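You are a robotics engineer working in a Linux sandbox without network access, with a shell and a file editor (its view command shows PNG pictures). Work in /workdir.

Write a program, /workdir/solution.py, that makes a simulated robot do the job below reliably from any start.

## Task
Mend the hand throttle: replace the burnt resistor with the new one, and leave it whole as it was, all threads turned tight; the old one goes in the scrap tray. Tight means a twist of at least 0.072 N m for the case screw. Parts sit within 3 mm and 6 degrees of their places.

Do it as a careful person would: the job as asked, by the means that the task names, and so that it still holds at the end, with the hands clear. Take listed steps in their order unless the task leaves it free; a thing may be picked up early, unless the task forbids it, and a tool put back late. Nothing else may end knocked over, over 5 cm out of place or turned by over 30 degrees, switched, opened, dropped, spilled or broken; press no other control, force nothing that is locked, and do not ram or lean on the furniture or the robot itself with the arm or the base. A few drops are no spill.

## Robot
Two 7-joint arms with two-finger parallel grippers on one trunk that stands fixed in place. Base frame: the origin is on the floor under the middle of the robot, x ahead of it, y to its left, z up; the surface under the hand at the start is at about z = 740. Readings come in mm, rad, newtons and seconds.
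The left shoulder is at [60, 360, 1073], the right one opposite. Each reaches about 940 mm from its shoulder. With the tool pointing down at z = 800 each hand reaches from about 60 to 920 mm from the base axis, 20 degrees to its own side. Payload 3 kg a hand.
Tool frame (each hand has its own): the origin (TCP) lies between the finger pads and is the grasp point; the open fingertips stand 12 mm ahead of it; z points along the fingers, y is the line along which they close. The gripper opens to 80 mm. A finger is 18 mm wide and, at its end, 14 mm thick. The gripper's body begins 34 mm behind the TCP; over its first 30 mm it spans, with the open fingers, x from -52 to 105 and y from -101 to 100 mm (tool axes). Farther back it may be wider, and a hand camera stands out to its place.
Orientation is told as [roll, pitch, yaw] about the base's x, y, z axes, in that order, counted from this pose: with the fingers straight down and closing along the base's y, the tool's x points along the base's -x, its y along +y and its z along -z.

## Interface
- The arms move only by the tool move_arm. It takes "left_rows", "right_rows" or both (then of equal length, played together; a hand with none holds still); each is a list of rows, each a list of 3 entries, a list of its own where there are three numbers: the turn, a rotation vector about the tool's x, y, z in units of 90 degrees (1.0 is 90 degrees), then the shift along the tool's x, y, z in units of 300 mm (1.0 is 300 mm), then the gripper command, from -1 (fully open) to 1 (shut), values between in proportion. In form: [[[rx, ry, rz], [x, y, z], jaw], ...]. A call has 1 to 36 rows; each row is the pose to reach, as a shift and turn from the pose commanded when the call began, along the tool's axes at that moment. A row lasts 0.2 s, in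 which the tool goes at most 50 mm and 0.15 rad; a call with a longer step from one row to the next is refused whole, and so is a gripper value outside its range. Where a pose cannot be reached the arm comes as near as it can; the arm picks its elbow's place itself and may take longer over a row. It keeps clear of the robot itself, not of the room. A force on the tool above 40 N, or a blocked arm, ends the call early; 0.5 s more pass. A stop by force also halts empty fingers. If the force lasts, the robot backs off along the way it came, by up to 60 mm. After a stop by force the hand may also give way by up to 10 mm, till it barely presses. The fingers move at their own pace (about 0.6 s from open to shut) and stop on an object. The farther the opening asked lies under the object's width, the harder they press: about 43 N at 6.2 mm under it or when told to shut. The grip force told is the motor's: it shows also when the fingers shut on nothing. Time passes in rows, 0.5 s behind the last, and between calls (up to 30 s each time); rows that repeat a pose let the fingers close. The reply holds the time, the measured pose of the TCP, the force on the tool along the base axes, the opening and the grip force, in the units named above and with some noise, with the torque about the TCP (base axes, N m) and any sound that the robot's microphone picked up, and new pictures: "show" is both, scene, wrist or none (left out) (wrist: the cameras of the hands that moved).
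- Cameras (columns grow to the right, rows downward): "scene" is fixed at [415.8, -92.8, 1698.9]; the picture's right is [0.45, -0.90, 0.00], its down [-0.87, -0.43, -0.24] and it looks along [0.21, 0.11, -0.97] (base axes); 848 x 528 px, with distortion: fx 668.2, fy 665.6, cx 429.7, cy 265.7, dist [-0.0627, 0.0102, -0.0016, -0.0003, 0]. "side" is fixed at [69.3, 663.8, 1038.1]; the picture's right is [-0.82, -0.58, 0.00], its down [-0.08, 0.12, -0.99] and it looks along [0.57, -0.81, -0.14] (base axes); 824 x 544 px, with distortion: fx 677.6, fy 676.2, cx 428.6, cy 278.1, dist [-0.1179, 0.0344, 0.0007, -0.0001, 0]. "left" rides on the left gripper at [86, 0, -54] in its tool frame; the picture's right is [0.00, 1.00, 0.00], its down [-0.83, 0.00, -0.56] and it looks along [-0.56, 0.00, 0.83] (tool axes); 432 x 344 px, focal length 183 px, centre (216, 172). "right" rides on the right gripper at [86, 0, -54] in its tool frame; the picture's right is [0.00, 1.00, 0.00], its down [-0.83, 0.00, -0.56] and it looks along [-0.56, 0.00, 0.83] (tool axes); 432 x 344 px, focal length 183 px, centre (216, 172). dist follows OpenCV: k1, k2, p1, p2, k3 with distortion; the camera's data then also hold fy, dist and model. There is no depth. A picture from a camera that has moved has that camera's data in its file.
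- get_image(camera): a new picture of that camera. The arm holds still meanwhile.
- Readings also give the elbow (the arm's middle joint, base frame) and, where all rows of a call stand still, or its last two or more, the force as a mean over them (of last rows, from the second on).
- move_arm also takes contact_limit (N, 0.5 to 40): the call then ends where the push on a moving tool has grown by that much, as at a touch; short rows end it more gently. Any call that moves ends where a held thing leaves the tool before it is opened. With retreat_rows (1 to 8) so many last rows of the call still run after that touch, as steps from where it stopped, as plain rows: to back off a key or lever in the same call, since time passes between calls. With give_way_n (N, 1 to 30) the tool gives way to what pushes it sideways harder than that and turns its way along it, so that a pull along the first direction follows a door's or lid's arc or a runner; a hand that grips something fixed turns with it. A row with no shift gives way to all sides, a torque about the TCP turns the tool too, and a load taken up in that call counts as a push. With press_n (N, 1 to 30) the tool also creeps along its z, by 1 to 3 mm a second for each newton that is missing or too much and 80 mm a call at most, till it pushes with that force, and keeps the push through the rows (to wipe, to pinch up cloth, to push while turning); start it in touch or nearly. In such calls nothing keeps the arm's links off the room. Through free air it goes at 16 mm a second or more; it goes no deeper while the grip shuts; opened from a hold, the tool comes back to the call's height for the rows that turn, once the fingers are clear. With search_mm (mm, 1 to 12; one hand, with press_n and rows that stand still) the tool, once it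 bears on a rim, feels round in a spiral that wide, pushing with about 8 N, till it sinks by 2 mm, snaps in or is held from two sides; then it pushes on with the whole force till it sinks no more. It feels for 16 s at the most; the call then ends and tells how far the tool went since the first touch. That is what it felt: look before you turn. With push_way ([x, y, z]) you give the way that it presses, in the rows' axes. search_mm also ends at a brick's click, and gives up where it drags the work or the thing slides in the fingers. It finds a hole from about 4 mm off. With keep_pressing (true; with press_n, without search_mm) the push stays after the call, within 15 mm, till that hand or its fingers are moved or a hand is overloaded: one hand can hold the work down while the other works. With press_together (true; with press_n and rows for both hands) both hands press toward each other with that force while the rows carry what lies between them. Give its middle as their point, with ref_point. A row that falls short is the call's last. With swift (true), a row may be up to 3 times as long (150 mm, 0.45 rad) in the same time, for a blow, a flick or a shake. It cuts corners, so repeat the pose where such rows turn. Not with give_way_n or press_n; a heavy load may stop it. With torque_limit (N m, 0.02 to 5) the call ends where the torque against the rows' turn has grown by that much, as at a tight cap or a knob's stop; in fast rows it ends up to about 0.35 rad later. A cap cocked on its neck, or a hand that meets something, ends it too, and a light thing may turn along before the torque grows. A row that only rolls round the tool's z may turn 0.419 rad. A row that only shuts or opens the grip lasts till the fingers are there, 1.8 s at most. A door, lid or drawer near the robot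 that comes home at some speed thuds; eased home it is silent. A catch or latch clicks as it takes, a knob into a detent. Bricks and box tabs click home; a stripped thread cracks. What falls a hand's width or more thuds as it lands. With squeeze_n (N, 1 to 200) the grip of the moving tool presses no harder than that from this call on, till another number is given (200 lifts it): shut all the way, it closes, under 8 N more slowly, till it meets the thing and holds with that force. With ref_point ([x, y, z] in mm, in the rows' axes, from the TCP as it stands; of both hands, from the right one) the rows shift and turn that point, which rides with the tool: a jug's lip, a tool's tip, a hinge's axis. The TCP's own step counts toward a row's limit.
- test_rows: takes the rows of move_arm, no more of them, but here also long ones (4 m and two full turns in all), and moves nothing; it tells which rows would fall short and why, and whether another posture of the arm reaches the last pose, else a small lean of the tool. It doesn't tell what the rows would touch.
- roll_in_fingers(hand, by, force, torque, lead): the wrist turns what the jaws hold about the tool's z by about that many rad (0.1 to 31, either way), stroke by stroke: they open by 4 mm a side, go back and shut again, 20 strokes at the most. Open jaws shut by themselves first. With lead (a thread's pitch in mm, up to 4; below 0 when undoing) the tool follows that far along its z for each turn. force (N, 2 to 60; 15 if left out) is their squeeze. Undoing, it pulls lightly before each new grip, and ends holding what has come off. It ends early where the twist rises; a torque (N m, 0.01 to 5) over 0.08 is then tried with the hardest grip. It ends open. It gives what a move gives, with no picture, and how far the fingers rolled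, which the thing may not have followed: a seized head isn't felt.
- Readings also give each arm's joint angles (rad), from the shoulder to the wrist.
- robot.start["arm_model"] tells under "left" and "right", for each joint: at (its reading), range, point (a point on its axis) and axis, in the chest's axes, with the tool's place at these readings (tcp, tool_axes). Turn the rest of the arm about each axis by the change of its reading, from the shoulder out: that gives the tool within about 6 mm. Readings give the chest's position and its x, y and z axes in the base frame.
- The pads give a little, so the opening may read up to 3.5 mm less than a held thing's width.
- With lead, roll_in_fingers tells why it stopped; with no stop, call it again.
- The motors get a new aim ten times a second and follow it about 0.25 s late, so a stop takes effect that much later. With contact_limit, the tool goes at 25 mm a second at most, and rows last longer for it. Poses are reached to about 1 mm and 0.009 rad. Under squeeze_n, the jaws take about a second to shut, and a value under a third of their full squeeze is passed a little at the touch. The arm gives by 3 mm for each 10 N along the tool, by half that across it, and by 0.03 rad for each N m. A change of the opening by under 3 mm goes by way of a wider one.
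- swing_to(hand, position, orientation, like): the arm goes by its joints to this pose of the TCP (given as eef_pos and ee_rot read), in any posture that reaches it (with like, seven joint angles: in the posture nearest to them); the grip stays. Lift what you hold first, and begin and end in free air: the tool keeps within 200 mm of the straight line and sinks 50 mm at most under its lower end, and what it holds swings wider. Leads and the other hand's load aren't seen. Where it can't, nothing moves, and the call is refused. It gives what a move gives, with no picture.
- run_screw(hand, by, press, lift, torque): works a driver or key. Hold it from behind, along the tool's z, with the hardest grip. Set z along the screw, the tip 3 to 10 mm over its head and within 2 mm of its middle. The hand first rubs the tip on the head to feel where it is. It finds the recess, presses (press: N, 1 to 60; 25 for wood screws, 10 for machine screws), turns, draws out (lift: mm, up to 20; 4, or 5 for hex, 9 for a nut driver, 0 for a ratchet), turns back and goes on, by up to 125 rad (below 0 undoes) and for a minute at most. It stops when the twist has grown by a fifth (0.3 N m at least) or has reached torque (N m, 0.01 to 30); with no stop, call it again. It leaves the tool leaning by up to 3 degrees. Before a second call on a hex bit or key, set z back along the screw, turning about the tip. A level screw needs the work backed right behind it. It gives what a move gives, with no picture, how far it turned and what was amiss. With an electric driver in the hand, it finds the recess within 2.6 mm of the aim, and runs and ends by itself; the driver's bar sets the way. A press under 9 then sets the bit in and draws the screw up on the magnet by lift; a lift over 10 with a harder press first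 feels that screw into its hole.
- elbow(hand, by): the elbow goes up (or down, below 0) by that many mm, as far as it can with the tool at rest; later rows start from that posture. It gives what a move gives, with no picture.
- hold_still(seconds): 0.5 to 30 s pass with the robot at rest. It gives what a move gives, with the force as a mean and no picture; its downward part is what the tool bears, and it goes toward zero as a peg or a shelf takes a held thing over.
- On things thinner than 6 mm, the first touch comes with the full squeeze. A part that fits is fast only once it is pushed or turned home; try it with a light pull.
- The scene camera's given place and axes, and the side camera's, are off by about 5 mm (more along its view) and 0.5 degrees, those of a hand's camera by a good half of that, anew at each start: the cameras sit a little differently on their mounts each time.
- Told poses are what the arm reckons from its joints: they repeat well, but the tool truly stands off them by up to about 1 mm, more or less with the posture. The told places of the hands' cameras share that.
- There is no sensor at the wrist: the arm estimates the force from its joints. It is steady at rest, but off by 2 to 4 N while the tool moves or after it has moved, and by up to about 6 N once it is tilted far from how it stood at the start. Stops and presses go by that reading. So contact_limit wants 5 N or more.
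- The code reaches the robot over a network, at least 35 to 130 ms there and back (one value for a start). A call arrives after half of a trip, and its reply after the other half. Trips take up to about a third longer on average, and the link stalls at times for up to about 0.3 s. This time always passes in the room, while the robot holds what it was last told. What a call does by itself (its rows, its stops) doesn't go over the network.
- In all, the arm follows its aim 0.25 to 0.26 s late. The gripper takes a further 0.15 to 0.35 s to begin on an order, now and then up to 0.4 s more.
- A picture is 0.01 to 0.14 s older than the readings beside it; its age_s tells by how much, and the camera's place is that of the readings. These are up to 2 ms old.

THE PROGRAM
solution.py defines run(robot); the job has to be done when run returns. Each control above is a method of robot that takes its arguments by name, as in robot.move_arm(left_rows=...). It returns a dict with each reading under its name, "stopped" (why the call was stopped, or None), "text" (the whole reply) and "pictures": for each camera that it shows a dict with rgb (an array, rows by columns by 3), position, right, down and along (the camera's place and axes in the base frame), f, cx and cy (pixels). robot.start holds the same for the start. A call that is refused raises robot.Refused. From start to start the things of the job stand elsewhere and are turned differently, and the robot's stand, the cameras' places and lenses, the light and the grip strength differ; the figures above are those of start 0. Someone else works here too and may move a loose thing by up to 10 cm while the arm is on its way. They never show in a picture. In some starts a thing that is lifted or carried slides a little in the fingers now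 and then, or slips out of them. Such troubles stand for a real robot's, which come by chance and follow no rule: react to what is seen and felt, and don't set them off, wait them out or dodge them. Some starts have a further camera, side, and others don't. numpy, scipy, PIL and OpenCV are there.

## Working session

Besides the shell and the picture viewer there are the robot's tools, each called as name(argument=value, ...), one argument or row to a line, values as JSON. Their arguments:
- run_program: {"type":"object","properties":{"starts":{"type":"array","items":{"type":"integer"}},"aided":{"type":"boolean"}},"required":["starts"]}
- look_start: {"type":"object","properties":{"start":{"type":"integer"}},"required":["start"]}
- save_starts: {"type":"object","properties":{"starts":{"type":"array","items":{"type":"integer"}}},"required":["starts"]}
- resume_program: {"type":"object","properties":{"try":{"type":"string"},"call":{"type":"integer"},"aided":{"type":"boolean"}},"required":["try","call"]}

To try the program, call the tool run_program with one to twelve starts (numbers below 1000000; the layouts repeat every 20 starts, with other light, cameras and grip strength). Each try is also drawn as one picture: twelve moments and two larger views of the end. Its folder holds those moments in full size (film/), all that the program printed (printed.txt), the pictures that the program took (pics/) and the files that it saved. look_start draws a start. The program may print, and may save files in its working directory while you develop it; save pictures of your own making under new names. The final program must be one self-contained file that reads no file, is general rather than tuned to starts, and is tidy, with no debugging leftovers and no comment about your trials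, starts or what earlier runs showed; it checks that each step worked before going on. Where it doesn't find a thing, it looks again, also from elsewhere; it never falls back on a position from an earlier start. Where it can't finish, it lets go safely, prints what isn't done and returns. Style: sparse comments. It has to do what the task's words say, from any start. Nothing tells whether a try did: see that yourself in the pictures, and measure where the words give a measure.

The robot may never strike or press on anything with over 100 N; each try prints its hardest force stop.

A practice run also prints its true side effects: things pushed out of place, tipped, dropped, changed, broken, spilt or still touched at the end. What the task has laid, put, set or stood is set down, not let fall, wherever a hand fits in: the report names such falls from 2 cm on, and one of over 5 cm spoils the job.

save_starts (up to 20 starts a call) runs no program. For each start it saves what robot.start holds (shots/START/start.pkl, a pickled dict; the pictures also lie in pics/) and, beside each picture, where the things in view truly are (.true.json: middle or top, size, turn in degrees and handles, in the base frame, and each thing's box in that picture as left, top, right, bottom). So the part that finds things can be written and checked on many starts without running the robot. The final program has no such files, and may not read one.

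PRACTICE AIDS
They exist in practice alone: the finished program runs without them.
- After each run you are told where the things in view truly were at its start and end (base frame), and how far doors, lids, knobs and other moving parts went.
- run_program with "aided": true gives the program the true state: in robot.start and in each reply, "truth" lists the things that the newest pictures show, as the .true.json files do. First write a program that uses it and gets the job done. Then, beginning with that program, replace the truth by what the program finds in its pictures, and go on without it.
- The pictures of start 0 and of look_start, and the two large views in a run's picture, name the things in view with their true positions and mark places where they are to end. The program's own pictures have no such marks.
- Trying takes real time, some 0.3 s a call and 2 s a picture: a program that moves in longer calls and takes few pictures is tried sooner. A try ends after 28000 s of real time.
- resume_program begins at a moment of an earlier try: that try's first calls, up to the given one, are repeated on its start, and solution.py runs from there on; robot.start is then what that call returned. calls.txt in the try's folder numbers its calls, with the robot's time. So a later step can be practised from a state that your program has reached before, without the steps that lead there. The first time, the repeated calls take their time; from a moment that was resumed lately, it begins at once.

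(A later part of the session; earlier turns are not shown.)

```bash
cd /workdir; ls; wc -l src/*; cat src/s1_head.py src/s2_models.py
```

```text
__pycache__
dev
m0.png
m1.png
m2.png
m3.png
m4.png
mont.py
pics
runs
shots
solution.py
src
start0
z.png
  103 src/s1_head.py
   58 src/s2_models.py
  219 src/s3_view.py
  191 src/s4_arm.py
  143 src/s5_job.py
  168 src/s6_parts.py
  114 src/s7_screws.py
  996 total
"""Mends the hand throttle: opens it, swaps the resistor, closes it and tightens its screws."""
import cv2
import numpy as np
from scipy.optimize import least_squares
from scipy.spatial.transform import Rotation

UP = np.array([0.0, 0.0, 1.0])
FINGERS_DOWN = np.diag([-1.0, 1.0, -1.0])


class Trouble(Exception):
    """A step that could not be done."""


class Miss(Trouble):
    """A move that went wrong and may be tried again."""


class Pose:
    """A rigid frame. Calling it maps points from that frame to its parent."""

    def __init__(self, p=(0, 0, 0), R=None):
        self.p = np.array(p, float)
        self.R = np.eye(3) if R is None else np.array(R, float)

    def __call__(self, points):
        return np.asarray(points, float) @ self.R.T + self.p

    def __mul__(self, other):
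        return Pose(self(other.p), self.R @ other.R)

    @property
    def inverse(self):
        return Pose(-self.p @ self.R, self.R.T)

    @property
    def yaw(self):
        return np.degrees(np.arctan2(self.R[1, 0], self.R[0, 0]))

    @property
    def lean(self):
        return np.degrees(np.arccos(min(1.0, abs(self.R[2, 2]))))

    def shifted(self, by):
        return Pose(self.p + by, self.R)

    def raised(self, by):
        return self.shifted(by * UP)

    def nudged(self, step):
        """Shifts (mm) and turns (degrees) along and about the frame's own axes."""
        return self * Pose(step[:3], turn(step[3:]))


def turn(degrees):
    return Rotation.from_rotvec(np.radians(degrees)).as_matrix()


def level(p, yaw=0.0):
    return Pose(p, turn(yaw * UP))


def downward(p, yaw=0.0, tilt=(0.0, 0.0)):
    """A tool pose with the fingers down, turned by yaw and then tilted about x and y."""
    return Pose(p, turn((*tilt, 0.0)) @ turn(yaw * UP) @ FINGERS_DOWN)


def attitude(tool):
    """The two tilt angles and the yaw from which downward builds this tool pose."""
    axis = np.cross(-UP, tool.R[:, 2])
    tilt = axis * tool.lean / max(length(axis), 1e-9)
    return np.array([tilt[0], tilt[1], Pose(R=turn(tilt).T @ tool.R @ FINGERS_DOWN).yaw])


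def wrap(degrees, period=360):
    return (degrees + period / 2) % period - period / 2


def length(vector):
    return float(np.linalg.norm(vector))


def circle(x, y, radius, corners=20):
    angles = np.arange(corners) * 2 * np.pi / corners
    return np.column_stack([x + radius * np.cos(angles), y + radius * np.sin(angles)])


def slot(start, end, radius):
    return np.vstack([circle(*start, radius, 12), circle(*end, radius, 12)])


def rectangle(x0, x1, y0, y1):
    return np.array([(x0, y0), (x1, y0), (x1, y1), (x0, y1)], float)


def prism(outline, *heights):
    return np.array([(x, y, z) for z in heights for x, y in outline], float)


def rod(x0, x1, radius):
    return prism(circle(0, 0, radius), x0, x1)[:, [2, 0, 1]]


class Part:
    """A thing's shape as convex pieces with their colours, and how it lies, is gripped and is fitted."""

    def __init__(self, name, pieces, rest=0.0, period=360, width=0.0, grip=None, home=None, heights=(0,), viewing_height=70):
        self.name, self.pieces, self.rest, self.period = name, pieces, rest, period
        self.width, self.grip, self.home = width, grip, home
        self.heights, self.viewing_height = heights, viewing_height
        self.corners = np.vstack([corners for corners, _ in pieces])
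        self.middle = (self.corners.min(0) + self.corners.max(0)) / 2
        self.slack = (20, 20, 20, 30 * (period == 360), 30, 30)

    def lies_on_board(self, pose):
        return abs(pose.p[2] - self.rest) < 3 and abs(pose(self.corners)[:, 2].min()) < 4 and pose.lean < 7


# Lengths are in mm and heights count from the top of the work board.
BOARD_TOP = 746.0
TIP = 12.0
BITE = 3.0
CARRY = 31.0
FINGER = (prism(rectangle(-10, 10, -1, 15), -9, TIP),
          np.vstack([prism(rectangle(-11, 11, 5, 17), -2), prism(rectangle(-14, 14, 12, 32), -36)]))
MOUNT_SPREAD = (3, 3, 4, 0.4, 0.4, 0.4)
CALIBRATION_VIEWS = ((-170, 85, 10, 50), (-90, 75, 45, -40), (50, 110, 0, -60), (0, 85, 25, 0))

# The throttle's own frame: x from the handle to the head, y to the trigger's side.
OUTLINES = ([(27, -44.6), (83.1, -46.1), (91.3, -38), (91.3, 37.3), (83.3, 45.5), (29.2, 45.5), (25.8, 42.3), (25.4, -4.2)],
            [(27, -44.6), (25.4, -4.2), (-52.2, -16.5), (-60.3, -24.7), (-60.3, -48.2), (-50.8, -55.1)])
SEAM, COVER_TOP, HEAD_TOP = 13.0, 29.0, 33.0
SCREWS = ((37.5, 35.8), (-36.4, -33.2))
PITCH, THREAD = 0.8, 5.0
TWIST = 0.09
PIVOT = level((38.5, 11.5, 3.0), -2.0)
PIVOT_TOP = 22.0
SEAT = level((71.5, 0.0, 13.6), 90.0)
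BLADE = ((-6, 0.5), (-20, 1.5), (-32.1, 5), (-41.3, 12.7))


def shell(bottom, top):
    return [(prism(outline, bottom, top), "green") for outline in OUTLINES]


THROTTLE = Part("throttle", shell(0, COVER_TOP - 0.6))
CASE = Part("case", shell(0, SEAM) + [(prism(circle(*place, 6.5), 3, 23), None) for place in SCREWS])
COVER = Part("cover", shell(SEAM, COVER_TOP - 0.6), rest=-SEAM, width=38.6, home=Pose(), heights=(0, 13, 22), viewing_height=90,
             grip=downward((-3, -28.6, COVER_TOP + TIP - 7.5), 7.5))
TRIGGER = Part("trigger", [(prism(circle(0, 0, 7.25), 0, 22.4), "black")]
               + [(prism(slot(start, end, 3.15), 0.5, 17.5), "black") for start, end in zip(BLADE, BLADE[1:])]
               + [(prism(np.vstack([circle(5, -0.7, 3), circle(34.9, -5, 4)]), 20.2, 21.7), "copper")],
               width=6.2, home=PIVOT, heights=(0, 10), grip=downward((-20.5, 1.8, 17.5 + TIP - 6), -8))
RESISTOR = dict(rest=6.5, period=180, width=11.8, home=SEAT, heights=(0, 7, 15), grip=downward((0, 0, TIP - BITE)))
NEW = Part("new resistor", [(rod(-21, 21, 6.5), "white"), (rod(-25, -21, 6.3), "warm"), (rod(21, 25, 6.3), "warm")], **RESISTOR)
BURNT = Part("burnt resistor", [(rod(-25, 25, 6.5), "burnt")], **RESISTOR)
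TRAY = Part("scrap tray", [(np.vstack([prism(rectangle(-51, 51, -38, 38), 0), prism(rectangle(-55, 55, -42.5, 42.5), 22)]), "red")],
            period=180, grip=downward((0, 0, 20)), viewing_height=100)
TRAY_FLOOR = 4.0
```

```bash
cd /workdir; cat src/s3_view.py src/s4_arm.py
```

```text
def ramp(values, low, high):
    return np.clip((values - low) / (high - low), 0, 1).astype(np.float32)


def sample(image, pixels):
    pixels = np.nan_to_num(pixels).clip(-9999, 9999).astype(np.float32)
    return cv2.remap(image, pixels[..., 0], pixels[..., 1], cv2.INTER_LINEAR)


def paint(mask, pixels, value=1):
    hull = cv2.convexHull(np.round(pixels.clip(-9999, 9999) * 16).astype(np.int32))
    cv2.fillConvexPoly(mask, hull, value, shift=4)


class View:
    """A picture with its camera, and colours taken relative to the blue work board."""

    def __init__(self, picture, floor, trim=None, tool=None, opening=0.0):
        self.picture, self.tool = picture, tool
        self.trim = np.zeros(6) if trim is None else trim
        u, _, vt = np.linalg.svd(np.array([picture[k] for k in ("right", "down", "along")]).T)
        self.told = Pose(picture["position"], u @ vt).raised(-floor)
        rgb = picture["rgb"].astype(np.float32)
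        self.clear = np.zeros(rgb.shape[:2], np.float32)
        self.clear[2:-2, 2:-2] = 1
        if tool is not None:
            self.clear[int(0.92 * len(rgb)):] = 0
            self.hide([tool((piece + (0, opening / 2, 0)) * (1, side, 1)) for side in (-1, 1) for piece in FINGER])
        red, green, blue = rgb.transpose(2, 0, 1)
        board = (blue > 1.04 * red) & (green > 1.04 * red) & (green < 1.12 * blue) & (green > 80) & (self.clear > 0)
        self.rgb = rgb / (np.median(rgb[board], 0) if board.sum() > 500 else np.float32((140, 165, 180)))
        self.maps = {}

    def hide(self, pieces):
        for points in pieces:
            paint(self.clear, self.project(points), 0)

    def camera(self, trim=None):
        return self.told.nudged(self.trim if trim is None else trim)

    def project(self, points, trim=None):
        seen = self.camera(trim).inverse(points)
        depth = np.maximum(seen[..., 2], 1.0)
        x, y = seen[..., 0] / depth, seen[..., 1] / depth
        lens = self.picture
        if lens.get("dist") is not None:
            k1, k2, p1, p2, k3 = lens["dist"]
            r2 = np.minimum(x * x + y * y, 1.0)
            scale = 1 + r2 * (k1 + r2 * (k2 + r2 * k3))
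            x, y = (x * scale + 2 * p1 * x * y + p2 * (r2 + 2 * x * x),
                    y * scale + 2 * p2 * x * y + p1 * (r2 + 2 * y * y))
        return np.stack([lens["cx"] + lens["f"] * x, lens["cy"] + lens.get("fy", lens["f"]) * y], -1)

    def colour(self, name):
        """How much each pixel looks like the named material, from 0 to 1."""
        if not self.maps:
            red, green, blue = cv2.GaussianBlur(self.rgb, (0, 0), 0.6).transpose(2, 0, 1)
            light = (red + green + blue) / 3
            warmth = (red - blue) / (light + 0.08)
            greenness = (green - np.maximum(red, blue)) / (light + 0.08)
            redness = (red - 2 * green + blue) / (light + 0.08)
            plain = 1 - ramp(greenness, 0.05, 0.3)
            red = ramp(redness, 0.6, 1.1)
            self.maps = {
                "green": 1 - plain,
                "red": red,
                "black": ramp(light, 0.55, 0.3) * plain,
                "warm": ramp(warmth, 0.1, 0.4) * plain,
                "white": ramp(warmth, 0.08, 0.2) * ramp(warmth, 0.8, 0.6) * ramp(light, 0.5, 0.75),
                "copper": ramp(warmth, 0.1, 0.25) * ramp(light, 0.45, 0.7) * plain,
                "burnt": np.maximum(ramp(light, 0.45, 0.3), ramp(warmth, 0.2, 0.4) * ramp(light, 0.9, 0.7)) * plain * (1 - red),
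                "yellow": ramp(warmth, 0.9, 1.2) * ramp(redness, 0.05, -0.15),
                "board": ramp(warmth, 0.25, 0.12) * plain * ramp(light, 0.15, 0.3),
            }
        return self.maps[name]


def silhouette(view, model, pose):
    """Points on the visible outline of a model's convex pieces, with pixels, outward normals and colours."""
    hulls, found = [], []
    for corners, _ in model:
        pixels = view.project(pose(corners))
        order = cv2.convexHull(pixels.astype(np.float32), returnPoints=False)[:, 0]
        edges = np.roll(pixels[order], -1, 0) - pixels[order]
        spans = np.linalg.norm(edges, axis=1) + 1e-9
        normals = edges[:, ::-1] * (1, -1) / spans[:, None]
        normals *= np.sign(np.sum(normals * (pixels[order] - pixels.mean(0))))
        hulls.append((corners[order], pixels[order], spans, normals))
    for k, (corners, _, spans, normals) in enumerate(hulls):
        if model[k][1] is None:
            continue
        ends = np.cumsum(spans)
        marks = np.linspace(0, ends[-1], int(np.clip(ends[-1] / 3, 8, 200)), endpoint=False) + 0.01
        edge = np.searchsorted(ends, marks).clip(0, len(ends) - 1)
        left = (ends[edge] - marks)[:, None] / spans[edge, None]
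        points = corners[edge] * left + np.roll(corners, -1, 0)[edge] * (1 - left)
        pixels, outward = view.project(pose(points)), normals[edge]
        keep = sample(view.clear, pixels + np.reshape([-3, 0, 3], (3, 1, 1)) * outward).min(0) > 0.9
        for other, (_, rim, _, rim_normals) in enumerate(hulls):
            if other != k:
                beyond = (pixels + 1.5 * outward) @ rim_normals.T - np.sum(rim * rim_normals, 1)
                keep &= beyond.max(1) > 0.5
        if keep.any():
            found.append((points[keep], pixels[keep], outward[keep], model[k][1]))
    return found


def find_edges(view, pixels, normals, colour, reach):
    """For each outline pixel, how far outward the colour really ends and how clear that edge is."""
    offsets = np.arange(-2 * reach - 8, 2 * reach + 9) / 2
    line = pixels[:, None] + offsets[:, None] * normals[:, None]
    lines = [line + side * normals[:, None, ::-1] * (1, -1) for side in (-1, 0, 1)]
    inside = sum(sample(view.colour(colour), each) for each in lines) / 3
    step = cv2.filter2D(inside, -1, np.float32([[1, 1, 1, 1, 1, 0, -1, -1, -1, -1, -1]]) / 5)
    step *= cv2.erode(sample(view.clear, line), np.ones((1, 7), np.uint8))
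    rough = (step * np.exp(-0.3 * (offsets / reach) ** 2) * (abs(offsets) <= reach)).argmax(1)
    rows = np.arange(len(pixels))
    rgb = sum(sample(view.rgb, each) for each in lines) / 3
    contrast = rgb[rows, (rough - 5).clip(0)] - rgb[rows, rough + 5]
    slope = -np.gradient(np.einsum("ijk,ik->ij", rgb, contrast), axis=1)
    slope = np.maximum(slope, 0) ** 3 * (abs(offsets - offsets[rough, None]) <= 2) + 1e-12
    return slope @ offsets / slope.sum(1), ramp(step[rows, rough], 0.15, 0.5)


def fit(views, model, pose, slack=(5, 5, 0, 0, 0, 5), reach=(6, 3, 2), trim=None):
    """Fits a model's outline to pictures. Returns its pose and the share of the outline that matches.

    slack: how far the pose may be off along and about its own axes, 0 for fixed.
    trim: a camera's mounting error, to be fitted too and updated in place.
    """
    spread = np.concatenate([slack, np.zeros(6) if trim is None else MOUNT_SPREAD])
    free = np.flatnonzero(spread)
    state = np.concatenate([np.zeros(6), np.zeros(6) if trim is None else trim])
    match = 0.0
    for radius in reach:
        edges = []
        for view in views:
            for points, pixels, normals, colour in silhouette(view, model, pose.nudged(state[:6])):
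                offsets, weights = find_edges(view, pixels, normals, colour, radius)
                edges.append((view, points, pixels + offsets[:, None] * normals, normals, weights))
        if sum(edge[4].sum() for edge in edges) < 8:
            return pose, 0.0
        weights = np.concatenate([edge[4] for edge in edges])

        def misses(values):
            state[free] = values
            placed, mount = pose.nudged(state[:6]), None if trim is None else state[6:]
            return np.concatenate([np.sum((view.project(placed(points), mount) - seen) * normals, 1)
                                   for view, points, seen, normals, _ in edges])

        def cost(values):
            stray = 3 * values / spread[free]
            return np.concatenate([np.arcsinh(misses(values) * 5 / radius) * weights, stray * np.hypot(1, stray / 2)])

        best = least_squares(cost, state[free].copy(), loss="soft_l1", max_nfev=20).x
        match = float(np.mean((abs(misses(best)) < 1.2) & (weights > 0.3)))
        if trim is not None:
            trim[:] = state[6:]
    return pose.nudged(state[:6]), match


def ground(centre, span, cell):
    """A square grid of points on the board."""
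    steps = np.arange(-span, span + cell / 2, cell)
    x, y = np.meshgrid(centre[0] + steps, centre[1] + steps)
    return np.stack([x, y, np.zeros_like(x)], -1)


def from_above(view, points, colour, heights):
    """A colour's strength over the points, at each of the heights."""
    pixels = [view.project(points + z * UP) for z in heights]
    return np.array([sample(view.colour(colour) * view.clear, each) for each in pixels])


def spot(view, part, centre, span, height=None, count=3):
    """Rough places of a part that lies level within span of the centre, the likeliest first."""
    radius = np.linalg.norm(part.corners[:, :2], axis=1).max()
    cell = float(np.clip(radius / 25, 1.5, 3))
    size = int((radius + 12) / cell)
    points = ground(centre, span, cell) + (part.rest if height is None else height) * UP
    shown = [(corners, colour, corners[:, 2].min() + np.ptp(corners[:, 2]) * np.array([0.15, 0.85]))
             for corners, colour in part.pieces if colour]
    layers = [from_above(view, points, colour, heights).min(0) for _, colour, heights in shown]
    around = 0.3 * from_above(view, points, "board", shown[0][2]).max(0) - layers[0]
    best, best_yaw = np.full(points.shape[:2], -9.0), np.zeros(points.shape[:2])
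    for yaw in np.arange(0, part.period, 7.5):
        masks = np.zeros((len(shown), 2 * size + 1, 2 * size + 1), np.float32)
        for mask, (corners, _, _) in zip(masks, shown):
            paint(mask, level((0, 0, 0), yaw)(corners)[:, :2] / cell + size)
        distance = cv2.distanceTransform(np.uint8(masks.max(0) == 0), cv2.DIST_L2, 3) * cell
        ring = np.float32((distance > 4) & (distance < 11))
        score = cv2.filter2D(around, -1, ring / ring.sum(), borderType=cv2.BORDER_CONSTANT)
        for layer, mask in zip(layers, masks):
            score += cv2.filter2D(layer, -1, mask / masks.sum(), borderType=cv2.BORDER_CONSTANT)
        best_yaw[score > best] = yaw
        best = np.maximum(best, score)
    places = []
    while len(places) < count and best.max() > 0.45:
        at = np.unravel_index(best.argmax(), best.shape)
        places.append((level(points[at], best_yaw[at]), float(best[at])))
        best[np.linalg.norm(points - points[at], axis=-1) < max(20, radius / 2)] = -9
    return places


def clearance(views, centre, span, heights):
    """A function that tells how far points are from anything but bare board."""
    cell = 2.0
    points = ground(centre, span, cell)
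    bare = np.max([from_above(view, points, "board", heights).min(0) for view in views], 0)
    bare = cv2.copyMakeBorder(cv2.medianBlur(np.uint8(bare > 0.5), 3)[1:-1, 1:-1], 1, 1, 1, 1, cv2.BORDER_CONSTANT)
    distance = cv2.distanceTransform(bare, cv2.DIST_L2, 5) * cell

    def at(places):
        index = np.round((places[..., :2] - points[0, 0, :2]) / cell).astype(int).clip(0, len(points) - 1)
        return distance[index[..., 1], index[..., 0]]

    return at


class Arm:
    """One arm with its camera. Heights count from the board as this arm has felt it."""

    def __init__(self, robot, readings, side):
        self.robot, self.readings, self.side = robot, readings, side
        self.sign = 1 if side == "left" else -1
        self.model = robot.start["arm_model"][side]
        self.floor = BOARD_TOP
        self.trim = np.zeros(6)
        self.aim = self.pose
        self.jaw = 1 - min(self.opening, 80) / 40
        self.load = self.held = None

    def read(self, name):
        return self.readings[f"{self.side}_{name}"]

    @property
    def opening(self):
        return self.read("opening")

    @property
    def pose(self):
        rotation = Rotation.from_euler("xyz", self.read("ee_rot")).as_matrix()
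        return Pose(self.read("eef_pos"), rotation @ FINGERS_DOWN).raised(-self.floor)

    @property
    def shoulder(self):
        chest = Pose(self.readings["chest position"], np.transpose(self.readings["chest axes"]))
        return chest(self.model["point"][0]) - self.floor * UP

    def bearing(self, tool):
        return np.degrees(np.arctan2(*(tool.p - self.shoulder)[1::-1]))

    def winding(self, tool):
        """How far a tool pose turns the last joint from the middle of its range, in degrees."""
        return wrap(attitude(tool)[2] - self.bearing(tool) + self.sign * 52)

    def spare(self, tool):
        """By how many mm a tool pose is within reach."""
        axis = tool.R[:, 2]
        to_flange = tool.p - 207 * axis - self.shoulder
        along = to_flange @ axis
        return 719 - np.hypot(along, length(to_flange - along * axis) - 88)

    def reaches(self, tool):
        return self.spare(tool) > 8 and abs(self.winding(tool)) < 140

    def within_reach(self, tool):
        """The pose drawn toward the shoulder as far as needed."""
        inward = (self.shoulder - tool.p) * (1, 1, 0)
        return tool.shifted(inward / length(inward) * 1.1 * max(0.0, 20 - self.spare(tool)))

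    def roll_room(self):
        """How far the tool can still roll backward (below 0) and forward, in rad."""
        low, high = self.model["range"][6]
        angle = self.read("joint angles")[6]
        return sorted((self.sign * (angle - high + 0.15), self.sign * (angle - low - 0.15)))

    def call(self, name, **arguments):
        reply = getattr(self.robot, name)(**arguments)
        self.readings.update(reply)
        return reply["stopped"]

    def tool(self, name, **arguments):
        """Runs one of the robot's own routines with this hand."""
        stopped = self.call(name, hand=self.side, **arguments)
        self.aim = self.pose
        return stopped

    def play(self, rows, **options):
        """Plays rows of (turn in rad, shift in mm, jaw) and keeps track of the commanded pose."""
        scaled = [[(np.array(spin) * 2 / np.pi).tolist(), (np.array(shift) / 300).tolist(), float(jaw)]
                  for spin, shift, jaw in rows]
        stopped = self.call("move_arm", **{f"{self.side}_rows": scaled}, **options)
        spin, shift, self.jaw = rows[-1]
        end = self.aim * Pose(shift, turn(np.degrees(spin)))
        if not stopped:
            self.aim = end
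        elif "row's line" in stopped:
            way = (end.p - self.aim.p) / max(length(shift), 1e-6)
            self.aim = self.aim.shifted(way * ((self.pose.p - self.aim.p) @ way))
        else:
            self.aim = self.pose
        if self.load and not self.holds():
            raise Miss(f"the {self.load.name} slipped out of the fingers")
        return stopped

    def holds(self):
        return self.load is not None and self.opening > self.load.width - 3.5

    def move(self, *poses, pace=45, **options):
        """Goes through the poses in straight lines. Returns why it was stopped, if it was."""
        here = np.concatenate([self.aim.p, attitude(self.aim)])
        wound = self.bearing(self.aim) + self.sign * np.degrees(self.read("joint angles")[6])
        here[5] = wound + wrap(here[5] - wound)
        path = [here]
        for pose in poses:
            there = np.concatenate([pose.p, attitude(pose)])
            if abs(wrap(there[5] - path[-1][5])) < 20:
                there[5] = path[-1][5] + wrap(there[5] - path[-1][5])
            else:
                there[5] = self.bearing(pose) - self.sign * 52 + self.winding(pose)
            change = there - path[-1]
            steps = int(max(length(change[:3]) / pace, length(change[3:]) / 8)) + 1
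            path += list(path[-1] + np.outer(np.arange(1, steps + 1) / steps, change))
        while len(path) > 1:
            count = sum(np.cumprod([abs(state[5] - path[0][5]) < 165 for state in path[1:37]]))
            steps = [self.aim.inverse * downward(state[:3], state[5], state[3:5]) for state in path[1:count + 1]]
            stopped = self.play([(Rotation.from_matrix(step.R).as_rotvec(), step.p, self.jaw) for step in steps], **options)
            if stopped:
                return stopped
            path = path[count:]
        return None

    def go(self, *poses, pace=45):
        """A move through free air, which has to arrive."""
        stopped = self.move(*poses, pace=pace)
        miss = self.aim.inverse * self.pose
        share = 1.0 if length(miss.p) > 3 else 0.15
        self.aim = self.aim.nudged(share * np.concatenate([miss.p, Rotation.from_matrix(miss.R).as_rotvec(degrees=True)]))
        if stopped:
            raise Miss(f"the {self.side} arm was stopped: {stopped}")

    def travel(self, target, height=60, pace=45):
        """Up, across at no less than the height, and down."""
        start = self.aim
        if length((target.p - start.p)[:2]) > 260:
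            height = max(height, 130)
        height = max(height, min(start.p[2], target.p[2]))
        corners = [pose.raised(height - pose.p[2]) for pose in (start, target) if pose.p[2] < height - 1]
        self.go(*corners, target, pace=pace)

    def park(self):
        place = downward(self.shoulder * (1, 1, 0) + (360, self.sign * 40, 250))
        if length(place.p - self.aim.p) > 20:
            self.travel(place, 150)

    def feel(self, target, expected=0.0):
        """Goes slowly to the target or a touch. Returns how far short of the target the tool is.

        A stop earlier than expected counts only if it comes twice at the same place.
        """
        way = (target.p - self.aim.p) / max(length(target.p - self.aim.p), 1e-6)
        short = np.inf
        for _ in range(5):
            before = short
            stopped = self.move(target, pace=3, contact_limit=6)
            short = (target.p - self.pose.p) @ way
            if not stopped or short < expected or before - short < 0.6:
                break
        return short

    def steer(self, target):
        """The target, set off against the sideways error that the arm shows at present."""
        return target.shifted(((self.aim.p - self.pose.p) * (1, 1, 0)).clip(-1, 1))

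    def touch(self, target, doubt=3.0):
        """The height by which the fingertips meet something above (+) or below (-) the target."""
        self.go(target.raised(doubt + 2))
        short = self.feel(target.raised(-doubt - 3), expected=doubt + 4)
        return short - doubt - 3

    def grip(self, opening, **options):
        self.play([((0, 0, 0), (0, 0, 0), 1 - opening / 40)], **options)

    def open_on_the_way(self, opening):
        self.jaw = 1 - opening / 40

    def roll(self, angle):
        steps = int(abs(angle) / 0.41) + 1
        return self.play([((0, 0, angle * k / steps), (0, 0, 0), self.jaw) for k in range(1, steps + 1)])

    def stroke(self, angle, sink, squeeze, back=True):
        """Shuts on a screw head, rolls and sinks with it, lets go and rolls back."""
        steps, loose = int(abs(angle) / 0.415) + 1, self.jaw
        rows = [((0, 0, angle * k / steps), (0, 0, sink * k / steps), 1) for k in (*range(steps + 1), steps)]
        rows += [((0, 0, angle * k / steps), (0, 0, sink), loose) for k in range(steps, -1 if back else steps - 1, -1)]
        return self.play(rows, squeeze_n=squeeze)

    def look(self):
        picture = self.robot.get_image(camera=self.side)["pictures"][self.side]
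        return View(picture, self.floor, self.trim, self.pose, self.opening)

    def look_at(self, point, yaw=0.0, height=70, ahead=25, aside=0):
        """Takes a picture of a point from above, with the fingers out of its way."""
        self.open_on_the_way(80)
        tool = downward((point[0], point[1], height), yaw) * Pose((-ahead, aside, 0))
        self.travel(self.within_reach(tool), min(height, 60))
        return self.look()
```

```bash
cd /workdir; cat src/s5_job.py src/s6_parts.py
```

```text
class Bench:
    """The two arms, and what they have seen of the things on the board."""

    def __init__(self, robot):
        self.robot = robot
        readings = dict(robot.start)
        self.arms = self.left, self.right = Arm(robot, readings, "left"), Arm(robot, readings, "right")
        self.case = None
        self.seen = {}

    def use(self, arm):
        (self.right if arm is self.left else self.left).park()
        return arm

    def find_throttle(self):
        arm = self.use(self.left)
        pictures = self.robot.start["pictures"]
        views = [View(pictures[name], BOARD_TOP) for name in ("left", "right", "scene") if name in pictures]
        for lookout in (None, (560, 150), (700, 0), (420, 0), (560, -150)):
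            if lookout:
                views = [arm.look_at(lookout, height=300, ahead=0)]
            places = [place for view in views for place in spot(view, THROTTLE, (600, 0), 450, count=1)]
            for pose, _ in sorted(places, key=lambda place: -place[1]):
                view = arm.look_at(pose(THROTTLE.middle), height=150)
                for pose, _ in spot(view, THROTTLE, pose.p, 150, count=1):
                    pose, match = fit([view], THROTTLE.pieces, pose, (15, 15, 15, 0, 0, 15), (10, 6, 3, 2))
                    if match > 0.6:
                        self.case = pose
                        return
        raise Trouble("the throttle was not found")

    def calibrate(self, arm):
        """Feels the height of the cover, then works out the camera's mounting from views all round."""
        self.use(arm)
        arm.open_on_the_way(0)
        target = self.case * downward((-12, -30, COVER_TOP + TIP))
        arm.travel(target.raised(20))
        rise = arm.touch(target, doubt=8)
        if abs(rise) > 9:
            raise Trouble("the throttle was not felt where it was seen")
        rise += self.case.p[2]
        arm.floor += rise
        arm.aim = arm.aim.raised(-rise)
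        self.case = self.case.raised(-self.case.p[2])
        arm.go(arm.aim.raised(20))
        for _ in range(3):
            views = [arm.look_at(self.case(THROTTLE.middle), self.case.yaw + arm.sign * yaw, height, ahead, arm.sign * aside)
                     for yaw, height, ahead, aside in CALIBRATION_VIEWS]
            pose, match = fit(views, THROTTLE.pieces, self.case, (15, 15, 0, 0, 0, 15), (10, 6, 3, 2, 2), arm.trim)
            if match > 0.7:
                self.case = pose
                return
            arm.trim[:] = 0
            self.find_case(arm, THROTTLE)
        raise Trouble(f"the {arm.side} camera could not be set up")

    def find_case(self, arm, part, yaw=0.0):
        """Measures where the open or closed case lies now, and returns the view."""
        for height, extra in ((85, 0), (130, -40 * arm.sign), (200, 0)):
            view = arm.look_at(self.case(THROTTLE.middle), self.case.yaw + yaw + extra, height)
            pose, match = fit([view], part.pieces, self.case, reach=(8, 4, 2))
            if match < 0.55:
                for pose, _ in spot(view, part, self.case.p, 200, count=1):
                    pose, match = fit([view], part.pieces, pose, reach=(8, 4, 2))
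            if match >= 0.55:
                self.case = pose
                return view
        raise Trouble(f"the {part.name} was not found")

    def overview(self, arm, side):
        return arm.look_at(self.case((10, side, 0)), self.case.yaw, 200, ahead=30)

    def guesses(self, part):
        """Rough places of a part: where it was last, then from one lookout after another."""
        if part in self.seen:
            yield self.seen[part]
        lookouts = [(self.right, -150), (self.left, 130), (self.right, -300), (self.left, 280), (self.left, 0)]
        for arm, side in lookouts:
            view = self.overview(self.use(arm), side)
            for pose, score in spot(view, part, self.case((0, side, 0)), 330, count=2):
                if score > 0.6:
                    yield pose

    def measure(self, arm, part, guess):
        """The pose of a part at or near the guess, from two pictures close by; None if it isn't there."""
        for _ in range(3):
            centre = guess(part.middle)
            yaw = min((attitude(guess * part.grip)[2] + flip for flip in (0, 180)),
                      key=lambda yaw: abs(arm.winding(downward(centre, yaw)) - 30 * arm.sign))
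            views = [arm.look_at(centre, yaw - extra * arm.sign, part.viewing_height, ahead=35) for extra in (70, 0)]
            pose, match = fit(views, part.pieces, guess, part.slack, (6, 3, 2))
            if match < 0.75:
                for height in part.heights:
                    for rough, _ in spot(views[1], part, guess.p, 150, part.rest + height, count=2):
                        pose, match = max((pose, match), fit(views, part.pieces, rough, part.slack, (6, 3, 2)), key=lambda f: f[1])
            if match < 0.45:
                return None
            if length((pose.p - guess.p)[:2]) < 30:
                break
            guess = pose
        if part.lies_on_board(pose):
            pose, _ = fit(views, part.pieces, level((*pose.p[:2], part.rest), pose.yaw), reach=(3, 2))
        self.seen[part] = pose
        return pose

    def hand_for(self, part, pose, liked):
        """The first of the liked arms that reaches a part, or else the nearer arm."""
        spare = {arm: arm.spare(pose * part.grip) for arm in self.arms}
        return next((arm for arm in liked if spare[arm] > 25), max(spare, key=spare.get))

    def locate(self, part, liked):
        """Finds a part. Returns the arm that saw it and its pose."""
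        for guess in self.guesses(part):
            arm = self.use(self.hand_for(part, guess, liked))
            pose = self.measure(arm, part, guess)
            if pose:
                return arm, pose
        raise Trouble(f"the {part.name} was not found")

    def free_place(self, arm, part, pose, held, arms):
        """The nearest place with room for the part and the fingers, which the arms all reach."""
        side = float(np.clip(self.case.inverse(pose.p)[1] + 100 * arm.sign, -150, 150))
        views = [self.overview(arm, side), arm.look_at(self.case((30, side / 2, 0)), self.case.yaw - 60 * arm.sign, 150)]
        room = clearance(views, self.case.p, 400, (1, 15))
        fingers = held.inverse(prism(rectangle(-9, 9, -part.width / 2 - 20, part.width / 2 + 20), 0))
        hull = cv2.convexHull(np.vstack([part.corners, fingers])[:, :2].astype(np.float32))
        shape = [point for point in ground((0, 0), 100, 8).reshape(-1, 3) if cv2.pointPolygonTest(hull, point[:2], False) > 0]
        shape = np.vstack([shape, prism(hull[:, 0], 0)])
        places = ground(self.case.p, 320, 10).reshape(-1, 3) + part.rest * UP
        options = []
        for extra in (0, -30, 30, -60, 60):
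            turned = level((0, 0, 0), pose.yaw + extra)
            gap = room(places[:, None] + turned(shape)).min(1)
            cost = np.linalg.norm(places - pose.p, axis=1) + abs(extra) + 8 * np.maximum(0, 25 - gap)
            options += [(cost[k], turned.shifted(places[k])) for k in np.flatnonzero(gap > 6)]
        for _, place in sorted(options, key=lambda option: option[0]):
            tool = place * held.inverse
            ahead, aside, _ = self.case.inverse(tool.p)
            if ahead < 60 and aside < 150 and arm.reaches(tool) and all(each.spare(tool) > 40 for each in arms):
                return place
        raise Trouble(f"there is no room to lay the {part.name} down")


class Handling(Bench):
    """Picking parts up and putting them where they belong."""

    def pick(self, arm, part, pose, tool):
        """Grips a part and lifts it to the carrying height."""
        axis = tool.R[:, 2]
        arm.open_on_the_way(part.width + 7.5)
        arm.travel(tool.shifted(-28 * axis), 55)
        arm.go(tool.shifted(-14 * axis))
        if arm.feel(arm.steer(tool)) > 2.5:
            raise Miss(f"the fingers met something on the way to the {part.name}")
        held = arm.pose.inverse * pose
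        held.p[1] = (tool.inverse * pose).p[1]
        arm.grip(0, squeeze_n=200)
        if abs(arm.opening - part.width) > 2.5:
            raise Miss(f"the fingers missed the {part.name}")
        arm.load, arm.held = part, held
        self.check_hold(arm)
        lift = CARRY - pose(part.corners)[:, 2].min()
        arm.go(arm.aim.raised(max(lift, 10)), pace=7)
        self.check_hold(arm)

    def check_hold(self, arm):
        """Looks how the part lies in the fingers. Returns by how many mm any of it has slid."""
        view, part = arm.look(), arm.load
        expected = view.tool * arm.held
        pose, match = fit([view], part.pieces, expected, (8, 1, 8, 1.5 * (part.period == 360), 12, 4), (6, 3, 2))
        slid = np.linalg.norm(pose(part.corners) - expected(part.corners), axis=1).max()
        return float(slid)

    def carry(self, arm, place):
        tool = place * arm.held.inverse
        arm.travel(tool.raised(max(CARRY - place(arm.load.corners)[:, 2].min(), 10)), 0, pace=30)

    def lower(self, arm, place, stages=(8,), press=0.0):
        """Lowers the held part to the place and lets go."""
        part, tool = arm.load, place * arm.held.inverse
        for height in stages:
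            if arm.feel(arm.steer(tool.raised(height))) > 2:
                self.check_hold(arm)
                raise Miss(f"the {part.name} met something on its way down")
            self.check_hold(arm)
        short = arm.feel(arm.steer(tool.raised(-press)), expected=press + 1.5)
        self.check_hold(arm)
        if short > press + 2:
            raise Miss(f"the {part.name} did not go all the way down")
        if short > 0.7:
            arm.move(arm.aim.raised(arm.pose.p[2] - arm.aim.p[2]))
        self.let_go(arm)

    def let_go(self, arm):
        part = arm.load
        if part:
            self.seen[part], arm.load = arm.pose * arm.held, None
        if part or arm.jaw == 1:
            arm.grip(max(arm.opening, part.width if part else 0) + 7.5)
        arm.go(arm.aim.shifted(-25 * arm.aim.R[:, 2]), pace=10)

    def lay_down(self, arm, place):
        self.carry(arm, place)
        self.check_hold(arm)
        self.lower(arm, place, press=1.5)

    def grip_for(self, arm, part, pose):
        """The tool's pose for gripping a part as it lies, and whether that is its usual grip."""
        if part.period == 180:
            if self.at_home(part, pose, 3):
                return self.seat_grip(arm), True
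            pose = Pose(pose.p, turn((0, 0, pose.yaw)) @ turn((0, -np.degrees(np.arcsin(pose.R[2, 0])), 0)))
            grips = [pose * level((0, 0, 0), flip) * Pose((3 * arm.sign, 0, 0)) * part.grip for flip in (0, 180)]
        else:
            grips = [pose * part.grip * level((0, 0, 0), flip) for flip in (0, 180)]
        tool = min(grips, key=lambda tool: abs(arm.winding(tool) - 30 * arm.sign))
        for tilt in (0, 7, 14, 21):
            outward = tilt * np.cross(UP, level((0, 0, 0), arm.bearing(tool)).R[:, 0])
            leaning = Pose(pose.p) * Pose(R=turn(-outward)) * Pose(-pose.p) * tool
            if arm.reaches(leaning):
                return leaning, tilt == 0
        raise Trouble(f"the {part.name} is out of reach")

    def seat_grip(self, arm):
        """The tool's pose on a resistor in its cradle, leaning so as to clear the front wall."""
        tool = self.case * downward(SEAT.p - (0, 3, 0), -90 * arm.sign, (0, -13))
        return tool.shifted((BITE - TIP) * tool.R[:, 2])

    def at_home(self, part, pose, within=1.8):
        offset = (self.case * part.home).inverse * pose
        slope = np.degrees(np.arcsin(abs(pose.R[2, 0]))) if part.period == 180 else offset.lean
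        return length(offset.p) < within and slope < 6 and abs(wrap(offset.yaw, part.period)) < 20

    def bring(self, part, arrived, deliver=None, arms=None):
        """Moves a part until it is seen to have arrived: by deliver with one of the arms, or else onto the board."""
        arms = arms or [self.left]
        for _ in range(7):
            arm, pose = self.locate(part, arms)
            if not part.lies_on_board(pose) and length(pose.p - self.case.p) < 90 or deliver:
                self.find_case(arm, THROTTLE if part is COVER and self.at_home(part, pose, 4) else CASE,
                               attitude(arm.aim)[2] - self.case.yaw) if arm.spare(downward(self.case.p)) > -60 else None
            if arrived(pose):
                return
            if self.at_home(part, pose, 3):
                pose = self.case * part.home if part is not TRIGGER else level((self.case * PIVOT).p, pose.yaw)
            tool, usual = self.grip_for(arm, part, pose)
            direct = deliver and usual and arm in arms
            refuge = pose if direct and part.lies_on_board(pose) else self.free_place(arm, part, pose, tool.inverse * pose, arms)
            try:
                self.pick(arm, part, pose, tool)
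                if direct:
                    deliver(arm)
                else:
                    self.lay_down(arm, refuge)
            except Miss:
                self.recover(arm, refuge)
        raise Trouble(f"the {part.name} would not go where it belongs")

    def recover(self, arm, refuge):
        """Empties the hand after a miss."""
        try:
            if arm.holds():
                self.lay_down(arm, refuge)
                return
        except Miss:
            pass
        self.let_go(arm)

    def take_off(self, part):
        self.seen[part] = self.case * part.home
        self.bring(part, part.lies_on_board)

    def put_back(self, part, stages, press):
        def deliver(arm):
            place = self.case * part.home
            self.carry(arm, place)
            self.check_hold(arm)
            self.lower(arm, place, stages, press)

        self.bring(part, lambda pose: self.at_home(part, pose), deliver)

    def scrap_burnt(self):
        _, tray = self.locate(TRAY, [self.right, self.left])
        arms = [arm for arm in (self.right, self.left) if arm.spare(downward(tray.p + 20 * UP)) > 8]

        def deliver(arm):
            tool = downward(self.seen[TRAY].p + (TRAY_FLOOR + BURNT.rest + TIP - BITE) * UP, attitude(arm.aim)[2])
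            place = tool * arm.held
            self.carry(arm, place)
            self.check_hold(arm)
            self.lower(arm, place, press=2)

        def arrived(pose):
            return bool(np.all(abs(self.seen[TRAY].inverse(pose.p)) < (45, 35, 16)))

        self.seen[BURNT] = self.case * SEAT
        self.bring(BURNT, arrived, deliver, arms)

    def fit_new(self):
        arms = sorted((arm for arm in self.arms if arm.reaches(self.seat_grip(arm))), key=lambda arm: -arm.spare(self.seat_grip(arm)))

        def deliver(arm):
            place = self.seat_grip(arm) * arm.held
            place = place.shifted((self.case * SEAT).p - place.p)
            self.carry(arm, place)
            self.check_hold(arm)
            self.lower(arm, place, (13, 5), 0)

        self.bring(NEW, lambda pose: self.at_home(NEW, pose), deliver, arms)
```

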